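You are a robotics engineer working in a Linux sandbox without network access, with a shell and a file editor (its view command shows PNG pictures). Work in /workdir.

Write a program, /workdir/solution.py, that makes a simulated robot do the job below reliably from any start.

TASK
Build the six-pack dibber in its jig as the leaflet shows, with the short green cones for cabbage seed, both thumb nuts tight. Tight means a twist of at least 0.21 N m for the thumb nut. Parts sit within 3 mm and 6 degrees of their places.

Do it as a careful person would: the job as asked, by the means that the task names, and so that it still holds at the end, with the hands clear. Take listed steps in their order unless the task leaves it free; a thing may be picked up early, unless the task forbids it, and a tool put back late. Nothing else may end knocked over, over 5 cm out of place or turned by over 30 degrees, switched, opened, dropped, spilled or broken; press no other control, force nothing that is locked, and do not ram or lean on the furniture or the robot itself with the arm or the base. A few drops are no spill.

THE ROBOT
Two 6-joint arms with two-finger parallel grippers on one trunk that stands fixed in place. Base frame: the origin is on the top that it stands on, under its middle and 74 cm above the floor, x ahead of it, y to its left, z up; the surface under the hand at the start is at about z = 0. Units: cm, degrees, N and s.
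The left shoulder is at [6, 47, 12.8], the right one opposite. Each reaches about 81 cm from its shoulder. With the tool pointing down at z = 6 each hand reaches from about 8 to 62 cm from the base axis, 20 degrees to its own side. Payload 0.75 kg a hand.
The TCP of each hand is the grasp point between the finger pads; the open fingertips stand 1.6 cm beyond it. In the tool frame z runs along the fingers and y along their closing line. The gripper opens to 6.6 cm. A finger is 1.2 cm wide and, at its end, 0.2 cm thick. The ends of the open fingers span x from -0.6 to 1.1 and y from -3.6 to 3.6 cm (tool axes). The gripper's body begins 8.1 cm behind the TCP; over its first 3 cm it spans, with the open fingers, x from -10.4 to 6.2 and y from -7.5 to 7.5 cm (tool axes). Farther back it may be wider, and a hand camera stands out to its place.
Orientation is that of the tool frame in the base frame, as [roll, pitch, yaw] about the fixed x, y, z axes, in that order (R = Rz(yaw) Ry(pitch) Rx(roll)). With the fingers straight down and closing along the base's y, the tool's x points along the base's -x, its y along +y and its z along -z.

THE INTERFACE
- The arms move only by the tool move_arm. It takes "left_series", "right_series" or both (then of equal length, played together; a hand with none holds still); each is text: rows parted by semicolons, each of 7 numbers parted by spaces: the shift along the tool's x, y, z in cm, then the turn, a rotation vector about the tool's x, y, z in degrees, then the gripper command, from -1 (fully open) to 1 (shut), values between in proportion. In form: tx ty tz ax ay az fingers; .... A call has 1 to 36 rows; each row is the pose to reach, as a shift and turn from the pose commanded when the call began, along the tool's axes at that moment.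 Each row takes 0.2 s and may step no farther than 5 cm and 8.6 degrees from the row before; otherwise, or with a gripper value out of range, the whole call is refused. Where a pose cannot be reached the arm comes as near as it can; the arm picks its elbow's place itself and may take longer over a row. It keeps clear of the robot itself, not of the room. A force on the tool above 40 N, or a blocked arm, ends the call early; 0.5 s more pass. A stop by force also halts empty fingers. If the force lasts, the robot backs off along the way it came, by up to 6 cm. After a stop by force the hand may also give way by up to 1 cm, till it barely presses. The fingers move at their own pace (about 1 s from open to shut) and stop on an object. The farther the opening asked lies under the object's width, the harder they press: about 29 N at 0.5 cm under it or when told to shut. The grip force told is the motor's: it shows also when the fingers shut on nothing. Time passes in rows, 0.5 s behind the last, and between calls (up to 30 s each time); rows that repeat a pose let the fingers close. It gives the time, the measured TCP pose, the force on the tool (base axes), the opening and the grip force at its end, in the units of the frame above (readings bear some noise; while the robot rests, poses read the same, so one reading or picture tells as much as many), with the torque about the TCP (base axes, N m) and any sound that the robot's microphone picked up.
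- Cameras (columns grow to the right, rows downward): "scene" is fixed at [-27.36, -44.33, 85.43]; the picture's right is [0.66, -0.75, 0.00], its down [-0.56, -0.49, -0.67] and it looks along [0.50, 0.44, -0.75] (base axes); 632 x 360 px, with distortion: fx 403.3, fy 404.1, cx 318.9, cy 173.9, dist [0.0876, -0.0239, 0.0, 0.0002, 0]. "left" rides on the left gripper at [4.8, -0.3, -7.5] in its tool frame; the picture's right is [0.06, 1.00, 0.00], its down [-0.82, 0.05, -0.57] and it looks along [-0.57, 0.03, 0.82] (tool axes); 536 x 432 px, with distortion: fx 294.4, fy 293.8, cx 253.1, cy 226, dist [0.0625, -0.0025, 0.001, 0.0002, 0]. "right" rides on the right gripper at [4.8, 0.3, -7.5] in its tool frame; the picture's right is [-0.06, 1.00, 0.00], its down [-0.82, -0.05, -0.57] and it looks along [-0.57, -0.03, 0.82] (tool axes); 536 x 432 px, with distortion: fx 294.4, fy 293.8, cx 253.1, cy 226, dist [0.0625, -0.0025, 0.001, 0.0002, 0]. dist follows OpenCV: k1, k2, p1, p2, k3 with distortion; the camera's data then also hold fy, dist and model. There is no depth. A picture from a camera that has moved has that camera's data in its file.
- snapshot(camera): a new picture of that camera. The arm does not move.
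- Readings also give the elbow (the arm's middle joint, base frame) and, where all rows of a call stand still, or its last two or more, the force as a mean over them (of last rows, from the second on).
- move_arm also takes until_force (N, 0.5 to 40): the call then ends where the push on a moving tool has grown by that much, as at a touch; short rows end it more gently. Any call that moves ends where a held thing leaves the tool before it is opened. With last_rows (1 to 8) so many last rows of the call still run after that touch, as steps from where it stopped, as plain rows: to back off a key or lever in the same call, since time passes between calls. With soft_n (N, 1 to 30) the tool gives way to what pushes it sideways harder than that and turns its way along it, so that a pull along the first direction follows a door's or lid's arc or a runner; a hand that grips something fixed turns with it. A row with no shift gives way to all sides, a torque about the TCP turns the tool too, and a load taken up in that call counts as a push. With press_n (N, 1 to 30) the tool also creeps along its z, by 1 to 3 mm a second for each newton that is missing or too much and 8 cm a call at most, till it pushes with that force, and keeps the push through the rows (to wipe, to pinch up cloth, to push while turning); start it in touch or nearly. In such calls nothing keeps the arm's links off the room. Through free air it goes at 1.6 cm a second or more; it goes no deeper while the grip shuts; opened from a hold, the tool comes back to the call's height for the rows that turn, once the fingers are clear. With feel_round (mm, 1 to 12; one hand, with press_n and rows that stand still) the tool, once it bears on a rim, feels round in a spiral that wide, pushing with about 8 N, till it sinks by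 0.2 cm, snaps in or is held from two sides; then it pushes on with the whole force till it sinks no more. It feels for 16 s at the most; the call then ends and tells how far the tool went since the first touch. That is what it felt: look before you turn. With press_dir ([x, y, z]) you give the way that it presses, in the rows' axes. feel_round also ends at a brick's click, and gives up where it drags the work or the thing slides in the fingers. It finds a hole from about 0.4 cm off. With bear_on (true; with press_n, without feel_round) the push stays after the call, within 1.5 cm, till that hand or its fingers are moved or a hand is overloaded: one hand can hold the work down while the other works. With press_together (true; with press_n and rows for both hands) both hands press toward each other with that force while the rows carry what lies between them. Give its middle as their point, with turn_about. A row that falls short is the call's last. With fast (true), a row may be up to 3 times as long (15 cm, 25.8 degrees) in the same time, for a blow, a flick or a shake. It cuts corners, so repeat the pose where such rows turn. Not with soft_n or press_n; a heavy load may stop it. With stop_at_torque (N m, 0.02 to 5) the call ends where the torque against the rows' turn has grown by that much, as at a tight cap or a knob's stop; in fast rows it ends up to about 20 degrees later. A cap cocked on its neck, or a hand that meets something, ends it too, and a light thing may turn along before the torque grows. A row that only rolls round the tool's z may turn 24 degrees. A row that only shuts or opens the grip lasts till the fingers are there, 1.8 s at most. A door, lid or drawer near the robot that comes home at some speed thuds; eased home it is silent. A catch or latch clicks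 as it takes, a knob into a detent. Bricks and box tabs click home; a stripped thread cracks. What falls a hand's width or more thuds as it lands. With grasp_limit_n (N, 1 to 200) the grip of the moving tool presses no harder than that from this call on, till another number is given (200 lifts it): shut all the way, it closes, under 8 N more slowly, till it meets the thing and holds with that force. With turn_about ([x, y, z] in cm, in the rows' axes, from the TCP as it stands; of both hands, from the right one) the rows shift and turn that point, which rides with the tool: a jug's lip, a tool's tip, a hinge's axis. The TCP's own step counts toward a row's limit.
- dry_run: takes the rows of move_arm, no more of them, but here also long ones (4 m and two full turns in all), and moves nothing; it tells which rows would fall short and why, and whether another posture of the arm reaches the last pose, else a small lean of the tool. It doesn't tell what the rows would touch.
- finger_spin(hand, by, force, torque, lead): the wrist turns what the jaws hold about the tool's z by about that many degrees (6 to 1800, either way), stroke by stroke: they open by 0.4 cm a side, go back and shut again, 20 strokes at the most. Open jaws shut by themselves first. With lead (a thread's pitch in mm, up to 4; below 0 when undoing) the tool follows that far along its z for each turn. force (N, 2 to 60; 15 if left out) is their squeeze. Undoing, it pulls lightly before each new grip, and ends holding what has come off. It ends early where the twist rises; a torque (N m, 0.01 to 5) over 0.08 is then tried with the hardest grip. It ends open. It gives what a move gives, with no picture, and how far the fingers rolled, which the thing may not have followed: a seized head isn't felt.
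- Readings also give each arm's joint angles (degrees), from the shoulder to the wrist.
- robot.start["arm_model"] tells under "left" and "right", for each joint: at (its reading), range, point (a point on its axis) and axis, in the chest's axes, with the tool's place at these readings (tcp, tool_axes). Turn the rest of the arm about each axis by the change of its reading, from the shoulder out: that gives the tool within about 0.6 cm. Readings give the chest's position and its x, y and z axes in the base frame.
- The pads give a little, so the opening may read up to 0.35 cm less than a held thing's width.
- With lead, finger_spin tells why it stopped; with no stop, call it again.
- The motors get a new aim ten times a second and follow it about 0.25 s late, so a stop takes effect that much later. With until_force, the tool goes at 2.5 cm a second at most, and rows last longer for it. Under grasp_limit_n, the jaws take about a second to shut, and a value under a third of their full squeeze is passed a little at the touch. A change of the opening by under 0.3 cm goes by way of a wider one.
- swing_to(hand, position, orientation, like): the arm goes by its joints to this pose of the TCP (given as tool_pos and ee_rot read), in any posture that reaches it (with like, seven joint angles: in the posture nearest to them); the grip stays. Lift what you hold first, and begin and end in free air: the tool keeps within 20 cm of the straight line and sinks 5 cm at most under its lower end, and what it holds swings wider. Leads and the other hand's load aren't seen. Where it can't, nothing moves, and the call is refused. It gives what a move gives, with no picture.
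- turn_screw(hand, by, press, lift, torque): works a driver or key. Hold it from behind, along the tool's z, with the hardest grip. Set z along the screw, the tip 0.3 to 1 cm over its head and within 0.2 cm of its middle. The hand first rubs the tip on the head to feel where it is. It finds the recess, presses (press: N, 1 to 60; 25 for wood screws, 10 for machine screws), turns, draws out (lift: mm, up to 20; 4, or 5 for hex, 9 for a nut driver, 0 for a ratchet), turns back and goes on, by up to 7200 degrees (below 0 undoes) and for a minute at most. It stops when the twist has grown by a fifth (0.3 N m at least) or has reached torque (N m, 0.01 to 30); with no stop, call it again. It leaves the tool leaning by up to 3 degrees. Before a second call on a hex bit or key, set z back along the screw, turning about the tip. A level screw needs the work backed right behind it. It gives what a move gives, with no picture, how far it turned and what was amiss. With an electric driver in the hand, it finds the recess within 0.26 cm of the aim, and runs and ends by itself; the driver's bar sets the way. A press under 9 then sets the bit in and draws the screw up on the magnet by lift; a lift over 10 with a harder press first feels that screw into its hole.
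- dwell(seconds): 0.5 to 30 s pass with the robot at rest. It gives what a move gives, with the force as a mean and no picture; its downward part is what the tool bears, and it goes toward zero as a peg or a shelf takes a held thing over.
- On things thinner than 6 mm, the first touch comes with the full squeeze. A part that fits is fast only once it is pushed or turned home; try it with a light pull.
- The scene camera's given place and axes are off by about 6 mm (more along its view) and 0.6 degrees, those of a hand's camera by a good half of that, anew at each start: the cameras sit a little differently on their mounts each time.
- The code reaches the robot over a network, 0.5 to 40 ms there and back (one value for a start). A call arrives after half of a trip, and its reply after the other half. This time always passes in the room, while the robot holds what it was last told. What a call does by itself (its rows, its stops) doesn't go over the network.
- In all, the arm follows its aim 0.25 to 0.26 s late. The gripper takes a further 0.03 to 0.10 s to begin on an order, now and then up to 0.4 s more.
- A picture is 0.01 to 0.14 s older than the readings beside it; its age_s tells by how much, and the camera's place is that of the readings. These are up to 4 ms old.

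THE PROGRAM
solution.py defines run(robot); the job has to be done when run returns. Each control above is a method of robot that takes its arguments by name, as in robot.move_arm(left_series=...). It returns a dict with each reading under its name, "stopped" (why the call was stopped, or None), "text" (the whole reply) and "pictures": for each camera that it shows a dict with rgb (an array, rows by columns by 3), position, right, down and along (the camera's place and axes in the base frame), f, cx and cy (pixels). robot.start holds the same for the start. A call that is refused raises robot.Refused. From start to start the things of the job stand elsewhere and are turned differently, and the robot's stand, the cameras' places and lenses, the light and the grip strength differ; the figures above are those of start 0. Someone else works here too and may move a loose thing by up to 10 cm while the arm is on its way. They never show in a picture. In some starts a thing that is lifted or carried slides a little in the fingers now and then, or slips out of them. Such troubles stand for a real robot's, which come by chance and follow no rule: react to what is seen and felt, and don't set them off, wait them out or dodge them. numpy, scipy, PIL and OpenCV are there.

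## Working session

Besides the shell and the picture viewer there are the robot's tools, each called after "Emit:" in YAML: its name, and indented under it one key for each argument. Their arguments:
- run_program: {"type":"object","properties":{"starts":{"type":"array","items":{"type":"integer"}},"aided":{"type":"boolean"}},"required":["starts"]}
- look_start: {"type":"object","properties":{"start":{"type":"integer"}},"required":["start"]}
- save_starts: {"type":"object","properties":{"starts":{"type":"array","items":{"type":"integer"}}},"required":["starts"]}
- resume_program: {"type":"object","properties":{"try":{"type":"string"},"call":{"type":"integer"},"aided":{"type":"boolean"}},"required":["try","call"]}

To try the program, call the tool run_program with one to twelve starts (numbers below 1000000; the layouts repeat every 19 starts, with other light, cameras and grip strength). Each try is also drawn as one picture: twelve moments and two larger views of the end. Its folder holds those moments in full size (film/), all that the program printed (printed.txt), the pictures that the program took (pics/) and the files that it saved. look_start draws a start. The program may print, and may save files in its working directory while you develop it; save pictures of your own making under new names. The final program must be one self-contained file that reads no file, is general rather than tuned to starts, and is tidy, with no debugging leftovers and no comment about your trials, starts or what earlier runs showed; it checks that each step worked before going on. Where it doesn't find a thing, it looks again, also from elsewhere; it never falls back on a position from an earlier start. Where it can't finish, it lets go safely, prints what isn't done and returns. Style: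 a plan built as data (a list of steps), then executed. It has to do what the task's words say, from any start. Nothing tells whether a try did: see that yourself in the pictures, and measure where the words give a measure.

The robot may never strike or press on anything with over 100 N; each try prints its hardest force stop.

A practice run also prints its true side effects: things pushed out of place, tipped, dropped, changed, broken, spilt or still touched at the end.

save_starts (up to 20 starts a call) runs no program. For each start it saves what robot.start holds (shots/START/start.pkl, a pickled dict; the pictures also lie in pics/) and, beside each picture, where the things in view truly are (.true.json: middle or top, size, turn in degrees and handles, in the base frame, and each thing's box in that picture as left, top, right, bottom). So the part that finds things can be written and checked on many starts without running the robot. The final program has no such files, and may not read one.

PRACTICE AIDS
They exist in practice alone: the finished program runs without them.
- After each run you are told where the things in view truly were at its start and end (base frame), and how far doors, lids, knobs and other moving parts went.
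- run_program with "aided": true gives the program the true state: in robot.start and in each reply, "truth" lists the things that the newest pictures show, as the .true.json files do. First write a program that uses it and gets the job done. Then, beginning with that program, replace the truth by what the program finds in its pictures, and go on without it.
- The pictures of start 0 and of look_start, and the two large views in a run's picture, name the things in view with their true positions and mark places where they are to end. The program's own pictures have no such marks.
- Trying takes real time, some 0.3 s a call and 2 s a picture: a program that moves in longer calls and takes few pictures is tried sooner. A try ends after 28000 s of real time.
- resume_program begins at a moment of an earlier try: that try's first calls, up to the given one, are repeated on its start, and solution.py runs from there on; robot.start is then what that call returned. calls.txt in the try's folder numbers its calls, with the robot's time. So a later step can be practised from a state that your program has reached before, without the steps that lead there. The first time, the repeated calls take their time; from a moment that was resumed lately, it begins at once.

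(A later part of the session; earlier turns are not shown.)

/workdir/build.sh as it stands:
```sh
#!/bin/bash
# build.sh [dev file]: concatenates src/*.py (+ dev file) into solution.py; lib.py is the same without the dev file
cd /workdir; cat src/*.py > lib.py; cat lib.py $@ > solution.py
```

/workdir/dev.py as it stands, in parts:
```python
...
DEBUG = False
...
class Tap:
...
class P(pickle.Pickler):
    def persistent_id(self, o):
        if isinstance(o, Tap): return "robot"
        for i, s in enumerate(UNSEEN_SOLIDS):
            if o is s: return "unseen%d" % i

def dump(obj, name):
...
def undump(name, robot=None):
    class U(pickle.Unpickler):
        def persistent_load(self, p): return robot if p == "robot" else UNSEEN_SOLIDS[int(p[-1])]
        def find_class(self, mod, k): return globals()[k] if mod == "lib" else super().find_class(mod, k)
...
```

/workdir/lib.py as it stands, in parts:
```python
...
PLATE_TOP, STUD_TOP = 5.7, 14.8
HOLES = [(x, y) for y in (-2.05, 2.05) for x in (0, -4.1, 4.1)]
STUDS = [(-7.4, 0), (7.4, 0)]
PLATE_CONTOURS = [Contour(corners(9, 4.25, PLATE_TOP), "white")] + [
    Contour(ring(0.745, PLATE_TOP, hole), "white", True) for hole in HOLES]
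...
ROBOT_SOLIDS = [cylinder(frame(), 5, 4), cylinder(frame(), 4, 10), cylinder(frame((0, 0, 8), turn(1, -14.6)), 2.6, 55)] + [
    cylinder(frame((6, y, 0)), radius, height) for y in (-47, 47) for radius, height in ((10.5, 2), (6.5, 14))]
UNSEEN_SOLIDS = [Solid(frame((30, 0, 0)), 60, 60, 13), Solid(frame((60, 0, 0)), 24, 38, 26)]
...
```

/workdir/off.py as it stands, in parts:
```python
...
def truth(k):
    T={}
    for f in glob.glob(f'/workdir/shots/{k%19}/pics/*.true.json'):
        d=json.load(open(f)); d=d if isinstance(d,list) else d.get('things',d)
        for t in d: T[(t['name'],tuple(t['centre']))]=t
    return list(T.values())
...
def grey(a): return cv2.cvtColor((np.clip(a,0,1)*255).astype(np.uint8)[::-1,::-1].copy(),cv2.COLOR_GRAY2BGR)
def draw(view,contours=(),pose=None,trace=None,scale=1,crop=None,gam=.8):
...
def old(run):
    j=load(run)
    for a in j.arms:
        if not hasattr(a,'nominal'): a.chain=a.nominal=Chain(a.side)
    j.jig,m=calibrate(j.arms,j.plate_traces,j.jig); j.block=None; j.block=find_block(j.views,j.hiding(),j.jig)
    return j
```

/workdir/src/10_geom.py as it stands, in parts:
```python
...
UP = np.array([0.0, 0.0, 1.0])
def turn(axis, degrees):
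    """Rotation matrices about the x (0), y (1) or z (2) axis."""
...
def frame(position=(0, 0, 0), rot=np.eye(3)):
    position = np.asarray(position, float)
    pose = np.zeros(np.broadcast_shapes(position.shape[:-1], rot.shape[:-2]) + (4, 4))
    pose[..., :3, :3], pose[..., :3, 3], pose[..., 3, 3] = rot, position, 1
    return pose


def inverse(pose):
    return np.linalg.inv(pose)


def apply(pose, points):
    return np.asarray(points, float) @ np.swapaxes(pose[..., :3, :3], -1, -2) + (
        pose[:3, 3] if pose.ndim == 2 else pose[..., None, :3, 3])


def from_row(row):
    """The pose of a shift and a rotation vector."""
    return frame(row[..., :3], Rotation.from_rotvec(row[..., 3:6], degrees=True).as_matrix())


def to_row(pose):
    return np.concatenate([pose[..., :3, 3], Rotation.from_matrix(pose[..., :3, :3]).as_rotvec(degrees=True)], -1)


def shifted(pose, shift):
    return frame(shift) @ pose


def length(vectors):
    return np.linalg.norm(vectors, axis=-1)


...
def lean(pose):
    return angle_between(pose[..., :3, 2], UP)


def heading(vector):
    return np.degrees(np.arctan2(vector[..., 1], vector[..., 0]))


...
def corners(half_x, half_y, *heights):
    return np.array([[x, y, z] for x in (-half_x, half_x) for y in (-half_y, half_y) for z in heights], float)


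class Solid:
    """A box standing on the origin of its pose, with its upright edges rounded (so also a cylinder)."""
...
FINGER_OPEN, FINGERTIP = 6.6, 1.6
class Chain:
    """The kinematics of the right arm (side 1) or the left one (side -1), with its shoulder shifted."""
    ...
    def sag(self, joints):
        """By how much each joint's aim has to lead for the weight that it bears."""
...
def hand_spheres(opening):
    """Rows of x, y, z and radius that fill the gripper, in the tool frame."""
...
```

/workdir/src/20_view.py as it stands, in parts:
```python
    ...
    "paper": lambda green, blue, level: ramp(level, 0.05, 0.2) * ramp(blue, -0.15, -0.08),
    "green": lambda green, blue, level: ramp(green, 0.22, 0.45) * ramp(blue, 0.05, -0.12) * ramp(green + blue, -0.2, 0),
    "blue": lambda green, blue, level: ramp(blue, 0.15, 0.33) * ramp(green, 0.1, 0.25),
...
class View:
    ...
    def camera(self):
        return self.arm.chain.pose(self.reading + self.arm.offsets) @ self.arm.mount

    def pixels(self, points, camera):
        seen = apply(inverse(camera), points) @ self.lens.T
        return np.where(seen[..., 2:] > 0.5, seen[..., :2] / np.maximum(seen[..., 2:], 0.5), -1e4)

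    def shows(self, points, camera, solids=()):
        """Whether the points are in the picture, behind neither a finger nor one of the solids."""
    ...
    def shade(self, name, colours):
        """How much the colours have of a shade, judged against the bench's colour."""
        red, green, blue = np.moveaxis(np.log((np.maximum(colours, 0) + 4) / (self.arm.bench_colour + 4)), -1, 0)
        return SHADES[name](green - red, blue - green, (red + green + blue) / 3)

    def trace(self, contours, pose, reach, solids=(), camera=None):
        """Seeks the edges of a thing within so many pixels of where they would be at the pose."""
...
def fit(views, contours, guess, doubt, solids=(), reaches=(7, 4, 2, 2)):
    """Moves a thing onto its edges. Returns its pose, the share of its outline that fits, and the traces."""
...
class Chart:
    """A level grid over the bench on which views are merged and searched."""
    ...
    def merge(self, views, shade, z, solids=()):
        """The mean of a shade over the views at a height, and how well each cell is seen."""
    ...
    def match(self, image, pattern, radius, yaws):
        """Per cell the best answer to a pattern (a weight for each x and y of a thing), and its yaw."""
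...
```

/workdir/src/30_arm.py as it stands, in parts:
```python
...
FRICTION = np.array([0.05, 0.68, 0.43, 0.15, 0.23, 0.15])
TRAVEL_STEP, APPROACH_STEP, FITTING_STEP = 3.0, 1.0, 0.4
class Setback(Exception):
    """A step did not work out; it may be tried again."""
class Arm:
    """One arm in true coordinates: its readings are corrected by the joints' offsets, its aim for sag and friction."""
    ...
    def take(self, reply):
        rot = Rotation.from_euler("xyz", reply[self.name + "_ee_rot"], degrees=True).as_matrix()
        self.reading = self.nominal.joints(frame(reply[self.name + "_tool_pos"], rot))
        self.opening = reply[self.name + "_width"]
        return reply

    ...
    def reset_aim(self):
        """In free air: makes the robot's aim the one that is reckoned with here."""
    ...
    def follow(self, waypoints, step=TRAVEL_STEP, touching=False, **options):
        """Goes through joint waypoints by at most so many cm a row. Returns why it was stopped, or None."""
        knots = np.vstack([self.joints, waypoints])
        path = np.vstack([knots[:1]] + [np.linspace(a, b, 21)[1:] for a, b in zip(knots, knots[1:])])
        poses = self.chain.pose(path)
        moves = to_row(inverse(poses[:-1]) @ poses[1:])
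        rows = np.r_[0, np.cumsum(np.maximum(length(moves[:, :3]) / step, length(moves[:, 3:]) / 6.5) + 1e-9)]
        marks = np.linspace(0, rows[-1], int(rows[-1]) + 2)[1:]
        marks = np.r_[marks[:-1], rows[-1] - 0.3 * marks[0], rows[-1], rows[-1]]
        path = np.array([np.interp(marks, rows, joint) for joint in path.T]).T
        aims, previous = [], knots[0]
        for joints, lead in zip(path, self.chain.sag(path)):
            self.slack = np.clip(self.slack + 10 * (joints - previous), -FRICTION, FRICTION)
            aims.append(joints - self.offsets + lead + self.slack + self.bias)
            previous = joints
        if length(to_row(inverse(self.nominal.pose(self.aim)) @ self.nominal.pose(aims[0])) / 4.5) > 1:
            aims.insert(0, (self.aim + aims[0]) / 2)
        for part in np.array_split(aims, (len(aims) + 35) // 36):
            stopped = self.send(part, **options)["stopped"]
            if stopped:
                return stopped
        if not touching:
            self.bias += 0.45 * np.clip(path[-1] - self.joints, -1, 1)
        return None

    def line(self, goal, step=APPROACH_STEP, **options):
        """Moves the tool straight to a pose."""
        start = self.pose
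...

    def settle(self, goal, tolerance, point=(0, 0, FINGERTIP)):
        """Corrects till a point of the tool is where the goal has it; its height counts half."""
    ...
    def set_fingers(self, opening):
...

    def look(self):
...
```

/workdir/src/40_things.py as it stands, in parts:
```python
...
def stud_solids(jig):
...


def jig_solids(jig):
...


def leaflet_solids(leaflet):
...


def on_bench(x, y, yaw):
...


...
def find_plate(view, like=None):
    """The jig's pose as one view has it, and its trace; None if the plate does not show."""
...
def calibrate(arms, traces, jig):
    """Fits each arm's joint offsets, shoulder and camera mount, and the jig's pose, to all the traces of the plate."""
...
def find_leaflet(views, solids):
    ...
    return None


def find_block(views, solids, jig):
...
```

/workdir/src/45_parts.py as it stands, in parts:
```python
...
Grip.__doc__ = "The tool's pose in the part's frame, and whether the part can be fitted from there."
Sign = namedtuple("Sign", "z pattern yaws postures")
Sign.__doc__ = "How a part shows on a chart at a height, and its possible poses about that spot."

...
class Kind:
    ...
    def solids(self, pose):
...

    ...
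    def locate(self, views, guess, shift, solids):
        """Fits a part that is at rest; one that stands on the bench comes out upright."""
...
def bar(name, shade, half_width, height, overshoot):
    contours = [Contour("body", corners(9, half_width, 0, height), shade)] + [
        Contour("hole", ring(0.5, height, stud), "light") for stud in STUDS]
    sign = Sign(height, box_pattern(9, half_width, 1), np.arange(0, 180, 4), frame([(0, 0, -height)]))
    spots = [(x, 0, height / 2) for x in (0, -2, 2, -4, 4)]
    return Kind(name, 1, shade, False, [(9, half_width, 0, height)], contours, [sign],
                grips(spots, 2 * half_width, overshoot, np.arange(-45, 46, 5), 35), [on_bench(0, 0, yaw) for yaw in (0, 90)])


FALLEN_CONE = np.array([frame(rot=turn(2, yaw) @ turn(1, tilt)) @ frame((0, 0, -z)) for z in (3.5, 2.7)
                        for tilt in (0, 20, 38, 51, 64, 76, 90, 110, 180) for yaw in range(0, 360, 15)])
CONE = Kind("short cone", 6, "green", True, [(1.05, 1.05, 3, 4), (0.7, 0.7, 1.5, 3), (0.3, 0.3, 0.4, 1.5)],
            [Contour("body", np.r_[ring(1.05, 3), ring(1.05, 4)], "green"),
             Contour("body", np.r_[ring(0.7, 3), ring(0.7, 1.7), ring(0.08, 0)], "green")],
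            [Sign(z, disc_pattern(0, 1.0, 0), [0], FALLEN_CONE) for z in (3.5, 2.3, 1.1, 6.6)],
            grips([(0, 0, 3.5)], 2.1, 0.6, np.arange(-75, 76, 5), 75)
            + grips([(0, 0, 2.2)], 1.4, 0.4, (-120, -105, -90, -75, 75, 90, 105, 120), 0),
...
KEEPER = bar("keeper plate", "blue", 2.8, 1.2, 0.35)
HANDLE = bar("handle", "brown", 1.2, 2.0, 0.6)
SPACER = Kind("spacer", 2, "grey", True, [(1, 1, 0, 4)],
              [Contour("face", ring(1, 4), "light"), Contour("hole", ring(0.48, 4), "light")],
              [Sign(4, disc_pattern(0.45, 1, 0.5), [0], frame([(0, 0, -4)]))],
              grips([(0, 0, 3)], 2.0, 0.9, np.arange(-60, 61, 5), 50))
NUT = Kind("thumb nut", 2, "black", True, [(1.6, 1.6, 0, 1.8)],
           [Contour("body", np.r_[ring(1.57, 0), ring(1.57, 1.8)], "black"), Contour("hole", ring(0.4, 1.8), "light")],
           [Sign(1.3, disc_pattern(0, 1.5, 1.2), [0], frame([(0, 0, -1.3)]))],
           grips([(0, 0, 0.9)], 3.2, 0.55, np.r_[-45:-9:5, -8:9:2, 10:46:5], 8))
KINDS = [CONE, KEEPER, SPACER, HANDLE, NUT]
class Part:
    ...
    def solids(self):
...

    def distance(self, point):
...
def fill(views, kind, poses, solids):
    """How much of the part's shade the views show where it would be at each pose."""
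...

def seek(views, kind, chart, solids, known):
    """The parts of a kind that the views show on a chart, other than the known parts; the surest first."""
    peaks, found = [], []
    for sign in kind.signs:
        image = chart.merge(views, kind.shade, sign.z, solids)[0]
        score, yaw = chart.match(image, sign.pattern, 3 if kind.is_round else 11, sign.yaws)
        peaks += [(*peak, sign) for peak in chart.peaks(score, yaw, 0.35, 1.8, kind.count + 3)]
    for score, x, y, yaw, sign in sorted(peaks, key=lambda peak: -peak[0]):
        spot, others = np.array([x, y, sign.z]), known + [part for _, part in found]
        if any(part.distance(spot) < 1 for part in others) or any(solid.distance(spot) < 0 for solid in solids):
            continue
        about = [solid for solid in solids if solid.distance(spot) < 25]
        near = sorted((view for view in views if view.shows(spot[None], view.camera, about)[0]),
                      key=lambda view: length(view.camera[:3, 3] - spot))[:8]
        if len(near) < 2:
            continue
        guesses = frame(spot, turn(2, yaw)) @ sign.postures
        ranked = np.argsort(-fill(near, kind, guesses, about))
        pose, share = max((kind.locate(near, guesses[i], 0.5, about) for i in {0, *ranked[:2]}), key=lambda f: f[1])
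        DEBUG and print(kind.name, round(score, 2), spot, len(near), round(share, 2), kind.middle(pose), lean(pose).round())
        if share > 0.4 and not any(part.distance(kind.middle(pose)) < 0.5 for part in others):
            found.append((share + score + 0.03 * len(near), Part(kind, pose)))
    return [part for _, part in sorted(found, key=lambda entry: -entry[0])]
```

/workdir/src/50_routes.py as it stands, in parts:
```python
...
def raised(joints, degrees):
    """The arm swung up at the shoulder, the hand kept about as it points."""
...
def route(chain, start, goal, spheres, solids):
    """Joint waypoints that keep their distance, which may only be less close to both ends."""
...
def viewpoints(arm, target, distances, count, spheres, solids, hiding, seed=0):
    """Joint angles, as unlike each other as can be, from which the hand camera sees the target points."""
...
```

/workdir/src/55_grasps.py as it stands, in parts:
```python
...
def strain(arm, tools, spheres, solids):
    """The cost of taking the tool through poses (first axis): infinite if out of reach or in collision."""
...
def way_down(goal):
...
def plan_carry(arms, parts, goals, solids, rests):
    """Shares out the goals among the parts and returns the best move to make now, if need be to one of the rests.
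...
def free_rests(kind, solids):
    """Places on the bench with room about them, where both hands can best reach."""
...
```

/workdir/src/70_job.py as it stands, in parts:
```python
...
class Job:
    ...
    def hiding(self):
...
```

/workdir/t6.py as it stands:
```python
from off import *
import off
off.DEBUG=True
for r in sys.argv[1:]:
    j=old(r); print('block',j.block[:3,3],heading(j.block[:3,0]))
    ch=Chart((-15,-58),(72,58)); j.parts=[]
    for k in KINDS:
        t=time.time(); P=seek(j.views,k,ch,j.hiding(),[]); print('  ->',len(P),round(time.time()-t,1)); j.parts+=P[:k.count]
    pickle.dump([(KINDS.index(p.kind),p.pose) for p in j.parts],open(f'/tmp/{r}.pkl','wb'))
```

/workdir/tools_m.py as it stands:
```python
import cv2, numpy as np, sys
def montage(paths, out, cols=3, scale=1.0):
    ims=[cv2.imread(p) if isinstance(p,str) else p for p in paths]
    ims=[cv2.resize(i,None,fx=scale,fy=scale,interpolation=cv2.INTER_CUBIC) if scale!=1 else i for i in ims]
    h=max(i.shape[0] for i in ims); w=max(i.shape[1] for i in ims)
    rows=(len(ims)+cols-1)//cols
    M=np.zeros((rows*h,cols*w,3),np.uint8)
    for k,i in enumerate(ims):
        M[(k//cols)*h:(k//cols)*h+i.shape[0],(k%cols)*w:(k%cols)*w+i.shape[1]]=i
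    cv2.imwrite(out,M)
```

```bash
cd /workdir && python3 - <<'E'
s=open('src/45_parts.py').read()
a=s.index('def seek(')
s=s[:a]+'''def likeliest(views, kind, guesses, solids):
    """The few poses near the guesses that fill the part's shade best, by ever finer random search."""
    rng, middle = np.random.default_rng(0), frame((0, 0, kind.height / 2))
    for spread in (1.0, 0.7, 0.35):
        nudges = from_row(spread * rng.normal(0, (0.5, 0.5, 0.5, 10, 10, 0), (700, 6)))
        tries = guesses[np.arange(len(nudges)) % len(guesses)] @ middle @ nudges @ inverse(middle)
        guesses = tries[np.argsort(-fill(views, kind, tries, solids))[:int(20 * spread)]]
    return guesses[:3]


def seek(views, kind, chart, solids, known):
    """The parts of a kind that the views show on a chart, other than the known parts; the surest first."""
    peaks, found = [], []
    for sign in kind.signs:
        image = chart.merge(views, kind.shade, sign.z, solids)[0]
        score, yaw = chart.match(image, sign.pattern, 3 if kind.is_round else 11, sign.yaws)
        peaks += [(*peak, sign) for peak in chart.peaks(score, yaw, sign.least, 1.8, kind.count + 3)]
    for score, x, y, yaw, sign in sorted(peaks, key=lambda peak: -peak[0]):
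        spot, sure = np.array([x, y, sign.z]), known + [part for _, share, part in found if share > 0.7]
        about = [solid for solid in solids if solid.distance(spot) < 25]
        if any(part.distance(spot) < 1 for part in sure) or any(solid.distance(spot) < 0 for solid in about):
            continue
        near = sorted((view for view in views if view.shows(spot[None], view.camera, about)[0]),
                      key=lambda view: length(view.camera[:3, 3] - spot))[:8]
        if len(near) < 2:
            continue
        guesses = frame(spot, turn(2, yaw)) @ sign.postures
        fits = [kind.locate(near, guesses[0], 0.5, about)]
        if fits[0][1] < 0.7 and len(guesses) > 1:
            fits += [kind.locate(near, guess, 0.4, about) for guess in likeliest(near, kind, guesses, about)]
        pose, share = max(fits, key=lambda result: result[1])
        DEBUG and print(kind.name, round(score, 2), spot, len(near), round(share, 2), kind.middle(pose), lean(pose).round())
        if share > 0.45 and all(solid.distance(apply(pose, kind.skin)).min() > -0.6 for solid in about):
            found.append((share + score / 2 + 0.03 * len(near), share, Part(kind, pose)))
    parts = []
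    for _, _, part in sorted(found, key=lambda entry: -entry[0]):
        if all(other.distance(part.middle) > 0.6 for other in known + parts):
            parts.append(part)
    return parts
'''
s=s.replace('"z pattern yaws postures"','"z pattern yaws least postures"').replace('''and its possible poses about that spot."''','''the least answer that counts, and its poses about that spot."''')
s=s.replace('np.arange(0, 180, 4), frame','np.arange(0, 180, 4), 0.3, frame').replace('[0], FALLEN_CONE','[0], 0.55, FALLEN_CONE').replace('[0], frame','[0], 0.3, frame')
open('src/45_parts.py','w').write(s)
E
python3 t6.py 007_start8 | grep -v "^[kshbt][eplah][eaonu][pcdm]"
cat > t9.py <<'E'
# planner on true layouts (standing parts), with fitted lying cones where known
from off import *
KN={'short cone':CONE,'keeper plate':KEEPER,'dibber handle':HANDLE,'spacer':SPACER,'thumb nut':NUT}
class A:
    def __init__(s,n): s.name=n; s.chain=Chain(1 if n=='right' else -1); s.offsets=np.zeros(6)
arms=[A('left'),A('right')]
def layout(k):
    T=truth(k); g=lambda n:[t for t in T if t['name']==n]
    jig=on_bench(*g('dibber plate')[0]['centre'][:2],90); b=g('cone block')[0]
    fx=ROBOT_SOLIDS+jig_solids(jig)+[Solid(on_bench(*b['centre'][:2],b['yaw']),9.5,5,7.2)]
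    l=g('leaflet'); lf=on_bench(*l[0]['centre'][:2],l[0]['yaw'])@frame((0,-9.5,0)) if l else on_bench(jig[0,3]+17,jig[1,3],-90)
    return jig,fx+leaflet_solids(lf),[Part(KN[t['name']],on_bench(*t['centre'][:2],t['yaw'])) for t in T if t['name'] in KN and t.get('tilt',0)<5]
def goals(jig,kind):
    if kind is CONE: return [Goal(jig@frame((*h,2.7)),3.8,.5,i) for i,h in enumerate(HOLES)]
    z={KEEPER:6.7,SPACER:7.9,HANDLE:11.9,NUT:14.4}[kind]
    return [Goal(jig@frame((*h,z)),15.4-z,.3 if kind is not NUT else 0,i) for i,h in enumerate(STUDS if kind.is_round else [(0,0)])]
def simulate(jig,fx,parts):
    out=''
    for kind in KINDS:
        G=goals(jig,kind); n=0; out+=' |'+kind.name[:2]+':'
        while n<10:
            n+=1; P=[p for p in parts if p.kind is kind and p.seat is None]
            if not P: break
            so=lambda part: fx+[s for p in parts if p is not part for s in p.solids()]
            try: c=plan_carry(arms,P,G,so,lambda:free_rests(kind,so(None)))
            except Setback: out+=' FAIL%s'%[tuple(p.middle[:2].round()) for p in P]; break
            out+=' %s%d%s(%.0f)'%(c.arm.name[0],c.grip.tilt,'>' if c.goal.seat is None else '',c.cost); c.part.pose=c.goal.pose; c.part.seat=c.goal.seat; G=[g for g in G if g is not c.goal]
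    return out
def one(k):
    t=time.time(); return '%d %s %.0fs'%(k,simulate(*layout(k)),time.time()-t)
if __name__=='__main__':
    from multiprocessing import Pool
    for o in Pool(2).imap(one,range(19)): print(o)
E
export OMP_NUM_THREADS=1 OPENBLAS_NUM_THREADS=1; time python3 t9.py
```

```text
short cone 1.0 [14.75 29.25  3.5 ] 8 0.89 [14.82 29.29  2.03] 0.0
short cone 1.0 [32.   18.25  3.5 ] 8 0.89 [31.98 18.3   1.97] 0.0
short cone 1.0 [36.75 10.    3.5 ] 8 0.9 [36.83 10.15  1.97] 0.0
short cone 0.99 [21.25 14.5   3.5 ] 8 0.8 [21.31 14.36  1.94] 0.0
short cone 0.93 [32.  12.   2.3] 8 0.86 [32.93 11.88  1.27] 48.0
short cone 0.89 [ 23.5  -12.25   2.3 ] 8 0.47 [ 23.31 -12.1    3.4 ] 165.0
short cone 0.84 [ 23.25 -12.     1.1 ] 8 0.54 [ 23.3  -12.13   3.36] 165.0
short cone 0.74 [ 23.25 -12.     3.5 ] 8 0.37 [ 23.85 -12.49   1.71] 32.0
  -> 6 5.5
  -> 1 1.5
  -> 2 1.0
  -> 1 1.4
  -> 2 1.1
0  |sh: r-5(0) l-5(0) l-10(0) l-15(0) l-20(0) l25(1) |ke: r5(0) |sp: r0(0) r-10(0) |ha: r0(0) |th: l2(0) r8(0) 14s
1  |sh: l-5(0) l-10(0) l-5(0) r-15(0) |ke: r5(1) |sp: r0(0) l0(0) |ha: r0(0) |th: l0(0) r0(0) 9s
2  |sh: r0(0) r-5(0) r-5(0) l-25(1) l-15(1) |ke: r5(0) |sp: r0(0) |ha: r0(0) |th: r0(0) r0(0) 11s
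3  |sh: l0(0) r-5(0) l-5(0) l-10(0) l10(0) l15(0) |ke: r5(0) |sp: r0(0) r15(0) |ha: r5(0) |th: r0(0) r-8(0) 19s
4  |sh: r-15(0) l20(1) l-25(1) l-25(1) l-30(2) l40(2) |ke: r5(0) |sp: r0(0) r25(1) |ha: r-10(0) |th: r0(0) r35>(7) l-8(1) 13s
5  |sh: r-5(0) r-15(0) l20(1) l-25(1) l-30(2) l-15(2) |ke: r5(0) |sp: r0(0) l-15(0) |ha: r-10(0) |th: r2(0) l-8(1) 12s
6  |sh: l0(0) l0(0) l-5(0) l-5(0) l-5(0) l15(0) |ke: r15(1) |sp: l0(0) r0(0) |ha: r-15(0) |th: r2(0) l8(0) 13s
7  |sh: r-5(0) r-5(0) l-5(0) l-10(0) l-20(0) |ke: r5(0) |sp: r-10(0) r20(1) |ha: r0(0) |th: r-6(0) r-8(0) 10s
8  |sh: l0(0) l0(0) l-5(0) l25(1) |ke: r0(0) |sp: r0(0) r-20(0) |ha: r-15(0) |th: r0(0) r8(3) 12s
9  |sh: r-20(0) l20(1) l-25(1) l-25(1) l-30(2) l40(2) |ke: r5(0) |sp: r0(0) |ha: r-10(0) |th: r0(0) r2>(4) l-8(1) 13s
10  |sh: r-25(1) l25(1) r25(1) r-35(2) l-30(2) l30(3) |ke: r5(0) |sp: r0(0) r-5(0) |ha: r0(0) |th: r0(0) r-4(0) 12s
11  |sh: r-10(0) r-25(1) l25(1) r-35(1) l-35(2) |ke: r5(0) |sp: r0(0) r-5(0) |ha: r0(0) |th: r2(0) l8(2) 9s
12  |sh: r-5(0) r-20(1) l-20(1) l-25(1) l-25(1) l-30(2) |ke: r5(0) |sp: r0(0) r-25(1) |ha: r-10(0) |th: r0(0) l-8(1) 9s
13  |sh: l0(0) l-5(0) l-5(0) l-5(0) l-15(0) l-5(1) |ke: r20(3) |sp: r-15(0) r-45(2) |ha: r-25(1) |th: r-8(1) l-6(1) 9s
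14  |sh: l0(0) l-5(0) r-10(0) l-10(0) l15(0) |ke: r5(0) |sp: r0(0) r-5(0) |ha: r0(0) |th: r-2(0) r-6(0) 14s
15  |sh: l0(0) l0(0) l-5(0) l-5(0) l-5(0) |ke: r15(1) |sp: r0(0) l5(0) |ha: r-15(0) |th: l0(0) r2(0) 13s
16  |sh: l0(0) l-5(0) l-5(0) l-10(0) l-15(0) l30(2) |ke: r20(3) |sp: r-15(0) l-30(1) |ha: r-30(1) |th: l0(0) r-8(1) 12s
17  |sh: l0(0) l-5(0) l-5(0) l-5(0) l-15(0) l-5(1) |ke: r20(3) |sp: r-15(0) r-45(2) |ha: l-10(0) |th: r-8(1) l-6(1) 11s
18  |sh: l0(0) l-5(0) l-5(0) l-5(0) l-25(1) |ke: r20(3) |sp: l0(0) r-15(0) |ha: r-30(1) |th: l0(0) r-8(1) 8s
real	1m54.263s
user	3m33.452s
sys	0m6.134s
```

```bash
cd /workdir && cat > t10.py <<'E'
from off import *
j=old('007_start8'); spot=np.array([23.5,-12.25,2.3]); about=[s for s in j.hiding() if s.distance(spot)<25]
near=sorted((v for v in j.views if v.shows(spot[None],v.camera,about)[0]),key=lambda v:length(v.camera[:3,3]-spot))[:8]
G=frame(spot)@FALLEN_CONE; f=fill(near,CONE,G,about); i=np.argsort(-f)[:4]; print(f[i],lean(G[i]),heading(G[i,:3,2]))
L=likeliest(near,CONE,G,about); print(fill(near,CONE,L,about),lean(L),heading(L[:,:3,2]))
g=frame((22.4,-11.9,1.8),turn(2,-10)@turn(1,76))@frame((0,0,-2)); p,sh=CONE.locate(near,g,.5,about); print(sh,CONE.middle(p),lean(p),heading(p[:3,2]),fill(near,CONE,p[None],about))
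ims=[draw(v,CONE.contours,p,scale=3,crop=95) for v in near]
for v in near:
    u=v.pixels(CONE.middle(p),v.camera).astype(int); s=v.shade('green',v.rgb.astype('f')); s=cv2.copyMakeBorder(s,32,32,32,32,0)[u[1]:u[1]+64,u[0]:u[0]+64]; ims.append(cv2.resize(grey(s[::-1,::-1]),(190,190)))
montage(ims,'v/a.png',8)
E
python3 t10.py
```

```text
[0.84 0.84 0.84 0.84] [180. 180. 180. 180.] [ -30.  -75. -120.   15.]
[0.85 0.85 0.85] [176.07 174.52 177.98] [-145.55 -143.23   33.69]
0.841025641025641 [ 22.5  -11.85   1.93] 78.86713198733852 -15.68280805949433 [0.81]
```

View /workdir/v/a.png

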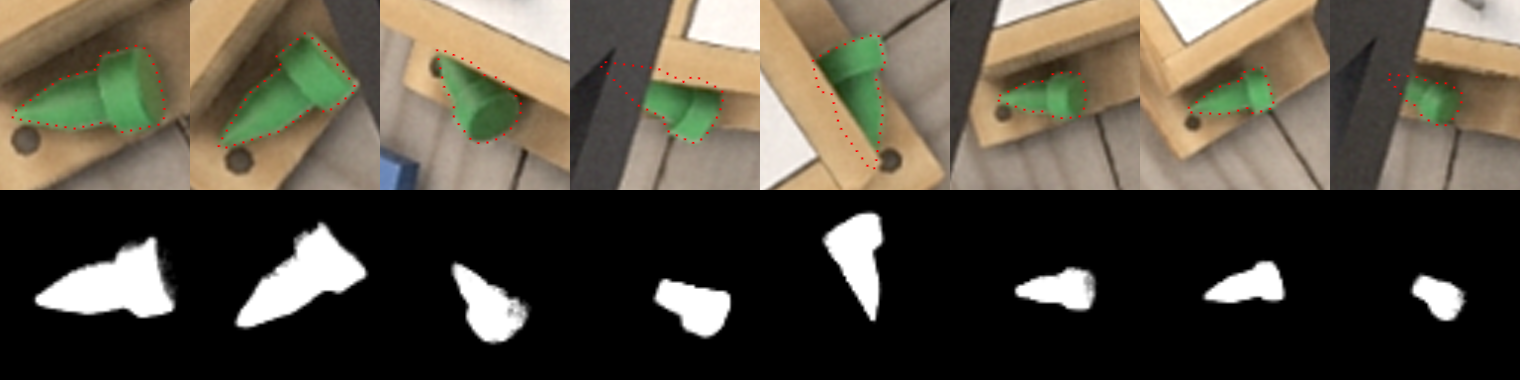

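```bash
cd /workdir && sed -i 's/ramp(green, 0.22, 0.45) \* ramp(blue, 0.05, -0.12) \* ramp(green + blue, -0.2, 0),/ramp(green, 0.2, 0.42) * ramp(blue, 0.05, -0.12),/' src/20_view.py && python3 t10.py && python3 t6.py 007_start8 | grep "^short"
cat > src/70_job.py <<'E'


# ---------------------------------------------------------------- the job

PARKED = np.array([0.0, -22, 92, 0, 110, 0])
SURVEY = np.array([[7, 4, 82, -16, 106, -56], [85, -38, 118, -29, 111, -73], [29, 11, 52, -14, 102, -140],
                   [91, -21, 95, -20, 72, -149], [104, -14, 83, 5, 112, 76], [39, -11, 90, 24, 69, 142],
                   [34, 14, 50, 38, 98, 121], [22, 18, 46, 36, 107, 111]], float)


class Bench:
    """What is known of the bench, and the ways to learn more and to move the arms over it."""

    def __init__(self, robot):
        self.arms = [Arm(robot, "left"), Arm(robot, "right")]
        self.jig = self.leaflet = self.block = None
        self.views, self.plate_traces, self.parts = [], [], []

    def hiding(self):
        """The known things that are not parts."""
        solids = list(ROBOT_SOLIDS)
        solids += jig_solids(self.jig) if self.jig is not None else []
        solids += leaflet_solids(self.leaflet) if self.leaflet is not None else []
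        return solids + ([Solid(self.block, 9.5, 5, BLOCK_TOP)] if self.block is not None else [])

    def obstacles(self, but=None):
        solids = self.hiding() + (UNSEEN_SOLIDS[1:] if self.leaflet is None else [])
        solids += [Solid(self.block, 8.2, 3.6, BLOCK_TOP + 1)] if self.block is not None else UNSEEN_SOLIDS[:1]
        return solids + [solid for part in self.parts if part is not but for solid in part.solids()]

    def travel(self, arm, goal, opening=None, part=None, held=None):
        """Takes an arm to joint angles, with the other arm out of the way; held is the part's pose in the hand."""
        for other in self.arms:
            if other is not arm and abs(other.joints - PARKED).max() > 12:
                self.drive(other, PARKED)
        self.drive(arm, goal, opening, part, held)

    def drive(self, arm, goal, opening=None, part=None, held=None):
        spheres = hand_spheres(arm.opening)
        if opening is not None:
            spheres, arm.asked_opening = np.r_[spheres, hand_spheres(opening)], opening
        if part is not None:
            load = part.kind.spheres()
            spheres = np.r_[spheres, np.c_[apply(held, load[:, :3]), load[:, 3]]]
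        arm.reset_aim()
        stopped = arm.follow(route(arm.chain, arm.joints, goal, spheres, self.obstacles(part)))
        if stopped:
            raise Setback(stopped)

    def survey(self):
        for arm in self.arms:
            arm.reset_aim()
            arm.line(shifted(arm.pose, (-5, 0, 7)), TRAVEL_STEP)
        for arm in self.arms:
            views = []
            for joints in SURVEY:
                self.travel(arm, joints)
                views.append(arm.look())
            arm.bench_colour = np.median(np.concatenate([view.rgb[view.clear > 0][::20] for view in views]), 0)
            self.views += views

    def find_fixtures(self):
        for view in self.views:
            found = find_plate(view, self.jig)
            if found:
                self.jig = on_bench(*found[0][:2, 3], heading(found[0][:3, 0]))
                self.plate_traces.append(found[1])
        self.jig, miss = calibrate(self.arms, self.plate_traces, self.jig)
        print("far", len(self.plate_traces), round(miss, 2), end=" ")
        self.leaflet = find_leaflet(self.views, self.hiding())
        self.block = find_block(self.views, self.hiding(), self.jig)

    def calibrate_closely(self):
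        for arm in self.arms[::-1]:
            for joints in viewpoints(arm, apply(self.jig, corners(4, 2, PLATE_TOP)), (18, 30), 7,
                                     hand_spheres(FINGER_OPEN), self.obstacles(), []):
                self.travel(arm, joints)
                self.views.append(arm.look())
                _, share, (trace,) = fit(self.views[-1:], PLATE_CONTOURS, self.jig, np.repeat((0.7, 2), 3),
                                         stud_solids(self.jig), (12, 7, 4, 2, 2))
                if share > 0.6 and trace.sought > 150:
                    self.plate_traces.append(trace)
                    self.jig, miss = calibrate(self.arms, self.plate_traces, self.jig)
        print("near", len(self.plate_traces), round(miss, 2))
        self.leaflet = self.block = None
        self.leaflet = find_leaflet(self.views, self.hiding())
        self.block = find_block(self.views, self.hiding(), self.jig)

    def find_parts(self):
        chart = Chart((-15, -58), (72, 58))
        for kind in KINDS:
            self.parts += seek(self.views, kind, chart, self.hiding(), self.parts)[:kind.count]
E
cat > src/80_fit.py <<'E'


# ---------------------------------------------------------------- handling the parts

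class Hand:
    """An arm at work on one part."""

    def __init__(self, bench, carry):
        self.bench, self.arm, self.part, self.grip = bench, carry.arm, carry.part, carry.grip
        self.kind, self.held = carry.part.kind, inverse(carry.grip.tool)
        self.opening = min(carry.grip.width + PLAY, FINGER_OPEN)
        self.part.pose = carry.take

    def pick(self):
        arm, part = self.arm, self.part
        self.bench.travel(arm, arm.chain.joints(part.pose @ self.grip.tool @ frame(-LOOK_BACK * UP)), self.opening)
        view = arm.look()
        doubt = (0.4, 0.4, 0.06, 0, 0, 2) if lean(part.pose) < 0.1 else (0.2, 0.2, 0.2, 3, 3, 2)
        pose, share = self.kind.fit([view], part.pose, doubt, self.bench.obstacles(part), (12, 7, 4, 2))
        LOG("before", view, self.kind, pose, share, to_row(inverse(part.pose) @ pose))
        if share < 0.45:
            raise Setback(f"the {self.kind.name} is not where it was")
        part.pose = pose
        grasp = pose @ self.grip.tool
        for goal, tolerance in ((grasp @ frame(-2.3 * UP), 0.2), (grasp, 0.08)):
            if arm.line(goal):
                raise Setback("the hand met something")
            arm.settle(goal, tolerance)
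        arm.set_fingers(0)
        self.held = inverse(arm.pose) @ pose
        print("  gripped", arm.opening, to_row(self.held @ self.grip.tool))
        if abs(arm.opening - self.grip.width) > 0.45:
            raise Setback(f"the {self.kind.name} is not in the grip")
        arm.line(shifted(arm.pose, LIFT * UP))
        self.measure()

    def measure(self):
        """Sees how the part sits in the fingers."""
        view = self.arm.look()
        tool = view.camera @ inverse(self.arm.mount)
        pose, share = self.kind.fit([view], tool @ self.held, (0.25, 0.12, 0.25, 1, 4, 1), (), (14, 8, 4, 2, 2))
        LOG("held", view, self.kind, pose, share, to_row(inverse(tool @ self.held) @ pose))
        if share < 0.4:
            raise Setback(f"the {self.kind.name} is not in the grip")
        self.held = inverse(tool) @ pose

    def tool_for(self, pose, rise):
        return shifted(pose, rise * UP) @ inverse(self.held)

    def put(self, goal):
        arm, poses = self.arm, goal.pose @ self.kind.turns
        tools = np.array([self.tool_for(poses, rise) for rise in way_down(goal)])
        costs = strain(arm, tools, hand_spheres(self.opening), self.bench.obstacles(self.part))
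        if not np.isfinite(costs.min()):
            raise Setback(f"the {self.kind.name} sits badly in the fingers")
        pose = poses[costs.argmin()]
        above = arm.chain.joints(self.tool_for(pose, goal.hover))
        self.bench.travel(arm, raised(above, 3), part=self.part, held=self.held)
        arm.follow([above], APPROACH_STEP)
        self.measure()
        foot = self.held[:3, 3]
        arm.settle(self.tool_for(pose, goal.hover), 0.05, foot)
        for rise in (max(goal.hover - 1.8, goal.drop), goal.drop):
            tool = self.tool_for(pose, rise)
            stopped = arm.line(tool, FITTING_STEP, touching=True)
            print("  down", round(rise, 1), apply(arm.pose, foot) - apply(tool, foot), arm.force)
            if self.kind is NUT:
                return pose
            self.measure()
        self.release(goal)
        self.part.pose, self.part.seat = pose, goal.seat

    def release(self, goal):
        arm = self.arm
        arm.set_fingers(self.opening)
        arm.line(shifted(arm.pose, max(goal.hover - goal.drop, 2) * UP))
        arm.follow([raised(arm.joints, 3)], APPROACH_STEP)
        view = arm.look()
        pose, share = self.kind.fit([view], goal.pose, (0.15, 0.15, 0.3, 2, 2, 1), stud_solids(self.bench.jig))
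        LOG("placed", view, self.kind, pose, share, to_row(inverse(goal.pose) @ pose))


def seats(jig, kind):
    if kind is CONE:
        return [Goal(jig @ frame((*hole, PLATE_TOP - 3)), 3.8, 0.5, i) for i, hole in enumerate(HOLES)]
    z = {KEEPER: 6.7, SPACER: 7.9, HANDLE: 11.9, NUT: 14.8}[kind]
    return [Goal(jig @ frame((*spot, z)), STUD_TOP + 0.6 - z, 0.3 * (kind is not NUT), i)
            for i, spot in enumerate(STUDS if kind.is_round else [(0, 0)])]


def next_carry(bench, kind):
    loose = [part for part in bench.parts if part.kind is kind and part.seat is None]
    taken = [part.seat for part in bench.parts if part.kind is kind]
    goals = [goal for goal in seats(bench.jig, kind) if goal.seat not in taken]
    return loose and plan_carry(bench.arms, loose, goals, bench.obstacles, lambda: free_rests(kind, bench.obstacles()))
E
sed -i 's/        self.opening = reply\[self.name + "_width"\]/        self.opening, self.force = reply[self.name + "_width"], np.array(reply[self.name + "_wrist_force"])/' src/30_arm.py
cat >> dev.py <<'E'

SHOTS = []
def LOG(tag, view, kind, pose, share, delta=None):
    SHOTS.append((tag, view, KINDS.index(kind), pose, share)); print(" ", tag, round(share, 2), "" if delta is None else delta)
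E
sed -i 's/        if isinstance(o, Tap): return "robot"/        if isinstance(o, Tap): return "robot"\n        if isinstance(o, Kind): return "kind%d" % KINDS.index(o)/; s/return robot if p == "robot" else UNSEEN_SOLIDS\[int(p\[-1\])\]/return robot if p == "robot" else (KINDS if p[0] == "k" else UNSEEN_SOLIDS)[int(p[-1])]/' dev.py
cat > x2.py <<'E'
def run(robot):
    tap = Tap(robot); b = Bench(tap)
    try:
        b.survey(); b.find_fixtures(); b.calibrate_closely(); b.find_parts()
        for kind in KINDS:
            while True:
                c = next_carry(b, kind)
                if not c: break
                dump(b, "b%d.pkl" % tap.n) if kind is not CONE or c.part is b.parts[0] else None
                print("[%d]" % tap.n, kind.name, c.part.middle, c.arm.name, c.grip.tilt, round(c.cost, 1), c.goal.seat)
                h = Hand(b, c); h.pick(); h.put(c.goal)
                if kind is NUT:
                    dump((b, h), "nut.pkl"); print("nut at call", tap.n); raise Setback("end")
    except Exception: traceback.print_exc(limit=-2)
    print(tap.n, time.process_time()); dump((b, SHOTS), "job.pkl"); pickle.dump(tap.log, open("log.pkl", "wb"))
E
./build.sh dev.py x2.py
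```

```text
[0.89 0.89 0.89 0.89] [180. 180. 180. 180.] [ -30.  -75. -120. -165.]
[0.9 0.9 0.9] [ 92.81 176.94 173.24] [ -16.42 -102.18 -132.56]
0.8666666666666667 [ 22.5  -11.85   1.93] 78.444556516818 -15.79072331306333 [0.88]
short cone 1.0 [14.75 29.25  3.5 ] 8 0.88 [14.82 29.28  2.03] 0.0
short cone 1.0 [32.   18.25  3.5 ] 8 0.9 [31.98 18.3   1.96] 0.0
short cone 1.0 [36.75 10.    3.5 ] 8 0.9 [36.83 10.15  1.97] 0.0
short cone 0.99 [21.25 14.5   3.5 ] 8 0.84 [21.31 14.36  1.95] 0.0
short cone 0.95 [ 23.75 -12.25   2.3 ] 8 0.86 [ 22.5  -11.85   1.91] 79.0
short cone 0.95 [32.  12.   2.3] 8 0.86 [32.93 11.88  1.27] 48.0
```

Emit:
run_program:
  starts: [0]

```text
start 0: the program ran to its end; ended at 383 s after 214 calls; force stops 0; side effects: sd cone is still touched; picture: runs/008_start0/film.png
truly, at the start (base frame, cm): short cone middle [36.1, 30.1, 2.0], turned -71.0 degrees; short cone middle [40.2, 24.2, 2.0], turned -161.0 degrees; short cone middle [33.1, 21.9, 2.0], turned 97.0 degrees; short cone middle [17.5, 12.7, 2.0], turned 64.0 degrees; short cone middle [12.2, 14.4, 2.0], turned -66.0 degrees; short cone middle [29.9, -19.8, 2.0], turned 128.0 degrees; keeper plate middle [9.5, -20.3, 0.6], turned -106.0 degrees; dibber handle middle [21.2, -30.5, 1.0], turned -89.0 degrees; spacer middle [42.8, -13.6, 2.0], turned -144.0 degrees; spacer middle [39.2, -8.7, 2.0], turned -163.0 degrees; thumb nut middle [20.9, 5.8, 0.9], turned -173.0 degrees; thumb nut middle [13.1, -34.9, 0.9], turned 139.0 degrees; dibber plate middle [30.0, -5.0, 9.7], turned -90.0 degrees; long cone middle [23.8, 27.3, 4.1], turned -84.0 degrees; cone block middle [26.5, 25.3, 3.1], turned -84.0 degrees; long cone middle [28.1, 32.4, 4.1], turned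 -84.0 degrees
truly, at the end (base frame, cm): short cone middle [28.0, -9.1, 4.7], turned -168.0 degrees; short cone middle [32.1, -5.0, 4.7], turned 152.0 degrees; short cone middle [20.7, -6.2, 15.1], turned -56.0 degrees; short cone middle [32.0, -9.0, 4.7], turned 86.0 degrees; short cone middle [28.0, -4.9, 4.7], turned -21.0 degrees; keeper plate middle [9.5, -20.3, 0.6], turned -106.0 degrees; dibber handle middle [21.2, -30.5, 1.0], turned -89.0 degrees; spacer middle [42.8, -13.6, 2.0], turned -144.0 degrees; spacer middle [39.2, -8.7, 2.0], turned -163.0 degrees; thumb nut middle [20.9, 5.8, 0.9], turned -173.0 degrees; thumb nut middle [13.1, -34.9, 0.9], turned 139.0 degrees; dibber plate middle [30.0, -4.9, 9.7], turned -90.0 degrees; cone block middle [26.5, 25.3, 3.1], turned -84.0 degrees; long cone middle [23.8, 27.3, 4.1], turned -84.0 degrees; leaflet middle [56.7, -6.5, 13.3], turned -92.0 degrees
9  2.04] left -5 0.0 3
  before 0.93 [ 0.04  0.02 -0.06  0.    0.    0.  ]
  gripped 1.95 [ 0.07  0.04 -0.13 -0.13 -0.16 -0.  ]
  held 0.95 [-0.07  0.04 -0.09  1.26  1.45 -0.  ]
  held 1.0 [-0.02 -0.    0.01 -0.01  0.19  0.  ]
  down 2.0 [0.01 0.05 0.15] [  6.2 -14.1   1.6]
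  held 0.9 [ 0.02 -0.08  0.01 -1.01 -0.41 -0.  ]
  down 0.5 [-0.02  0.06  0.2 ] [ 2.  -2.4  4. ]
  held 0.97 [ 0.53  0.09  0.    1.19 -8.81 -0.  ]
  placed 0.93 [-0.01 -0.05 -0.31  0.1   0.27  0.  ]
[126] short cone [40.46 24.27  1.9 ] left -10 0.1 0
  before 0.89 [ 0.06 -0.05  0.03  0.    0.    0.  ]
  gripped 1.92 [ 0.15  0.14  0.06 -0.43  0.33  0.37]
  held 0.95 [ 0.08 -0.08 -0.18  1.15  1.96 -0.  ]
  held 0.93 [-0.01 -0.02  0.01 -0.48  0.1  -0.  ]
  down 2.0 [-0.09  0.12 -0.24] [ 2.4 -4.1  3.6]
  held 0.84 [-0.02 -0.03 -0.01 -0.4   0.44  0.  ]
  down 0.5 [-0.02  0.08  0.06] [ 1.5 -3.9  3.6]
  held 0.97 [  0.87   0.02   0.04   0.2  -14.26  -0.  ]
  placed 0.91 [-0.33 -0.34 -0.29 -3.8   4.31 -0.  ]
[157] short cone [36.36 30.15  2.  ] left -15 0.3 4
  before 0.74 [ 0.09 -0.06 -0.14  0.    0.    0.  ]
  gripped 1.92 [-0.   -0.04 -0.1   0.06  0.13 -0.15]
  held 0.92 [-0.04  0.01 -0.07 -0.64  2.5  -0.  ]
  held 0.96 [ 0.   -0.03 -0.   -0.79 -0.04  0.  ]
  down 2.0 [ 0.03 -0.06  0.2 ] [ 1.  -2.   3.7]
  held 0.77 [ 0.06 -0.05 -0.02 -0.73 -0.65  0.  ]
  down 0.5 [ 0.09 -0.14  0.33] [0.1 0.3 2.4]
  held 0.79 [ 0.29  0.01 -0.05  0.1  -4.2   0.  ]
  placed 0.89 [-0.44 -0.05 -0.29 -0.1   5.44 -0.  ]
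[181] short cone [17.83 12.63  2.04] left -20 0.4 1
  before 0.87 [ 0.09 -0.01 -0.1   0.    0.   -0.  ]
  gripped 1.92 [ 0.05 -0.    0.04  0.07 -0.12 -0.04]
  held 0.96 [-0.11  0.06 -0.01  0.76  2.27 -0.  ]
  held 1.0 [-0.02 -0.    0.01  0.    0.13 -0.  ]
  down 2.0 [-0.08  0.25 -0.1 ] [-3.5  4.8  0.8]
  held 0.73 [ 0.1  -0.06 -0.04 -0.88 -1.08 -0.  ]
  down 0.5 [ 0.1  -0.08  0.34] [-3.7  6.8  2.1]
  held 0.72 [ 0.39 -0.04 -0.09 -0.79 -5.07  0.  ]
  placed 0.8 [-0.63 -0.24 -0.26 -3.04  9.38  0.  ]
[204] short cone [33.37 21.99  2.02] left 30 1.9 5
  before 0.84 [ 0.04 -0.04 -0.14  0.    0.    0.  ]
  gripped 1.95 [ 0.04 -0.02 -0.08 -0.33 -0.11  0.  ]
  held 0.97 [ 0.01  0.01  0.07 -0.02 -0.79 -0.  ]
Traceback (most recent call last):
Refused: row 1 steps farther than a row can; nothing moved
213 28.718563576
```

```bash
cd /workdir && python3 - <<'E'
s=open('src/30_arm.py').read()
a=s.index('        aims, previous = [], knots[0]'); b=s.index('        for part in np.array_split')
s=s[:a]+'''        aims, previous = [self.aim], knots[0]
        for joints, lead in zip(path, self.chain.sag(path)):
            self.slack = np.clip(self.slack + 10 * (joints - previous), -FRICTION, FRICTION)
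            aim, previous = joints - self.offsets + lead + self.slack + self.bias, joints
            move = to_row(inverse(self.nominal.pose(aims[-1])) @ self.nominal.pose(aim))
            aims += list(np.linspace(aims[-1], aim, int(max(length(move[:3]) / 4.6, length(move[3:]) / 8)) + 2)[1:])
'''+s[b:].replace('np.array_split(aims, (len(aims) + 35) // 36)','np.array_split(aims[1:], (len(aims) + 34) // 36)')
open('src/30_arm.py','w').write(s)
s=open('src/80_fit.py').read()
s=s.replace('(0.25, 0.12, 0.25, 1, 4, 1), (), (14','(0.25, 0.12, 0.25, 1, 4, 1), jig_solids(self.bench.jig), (14').replace('stud_solids(self.bench.jig))','jig_solids(self.bench.jig))')
open('src/80_fit.py','w').write(s)
E
./build.sh dev.py x2.py
```

```text
(no output)
```

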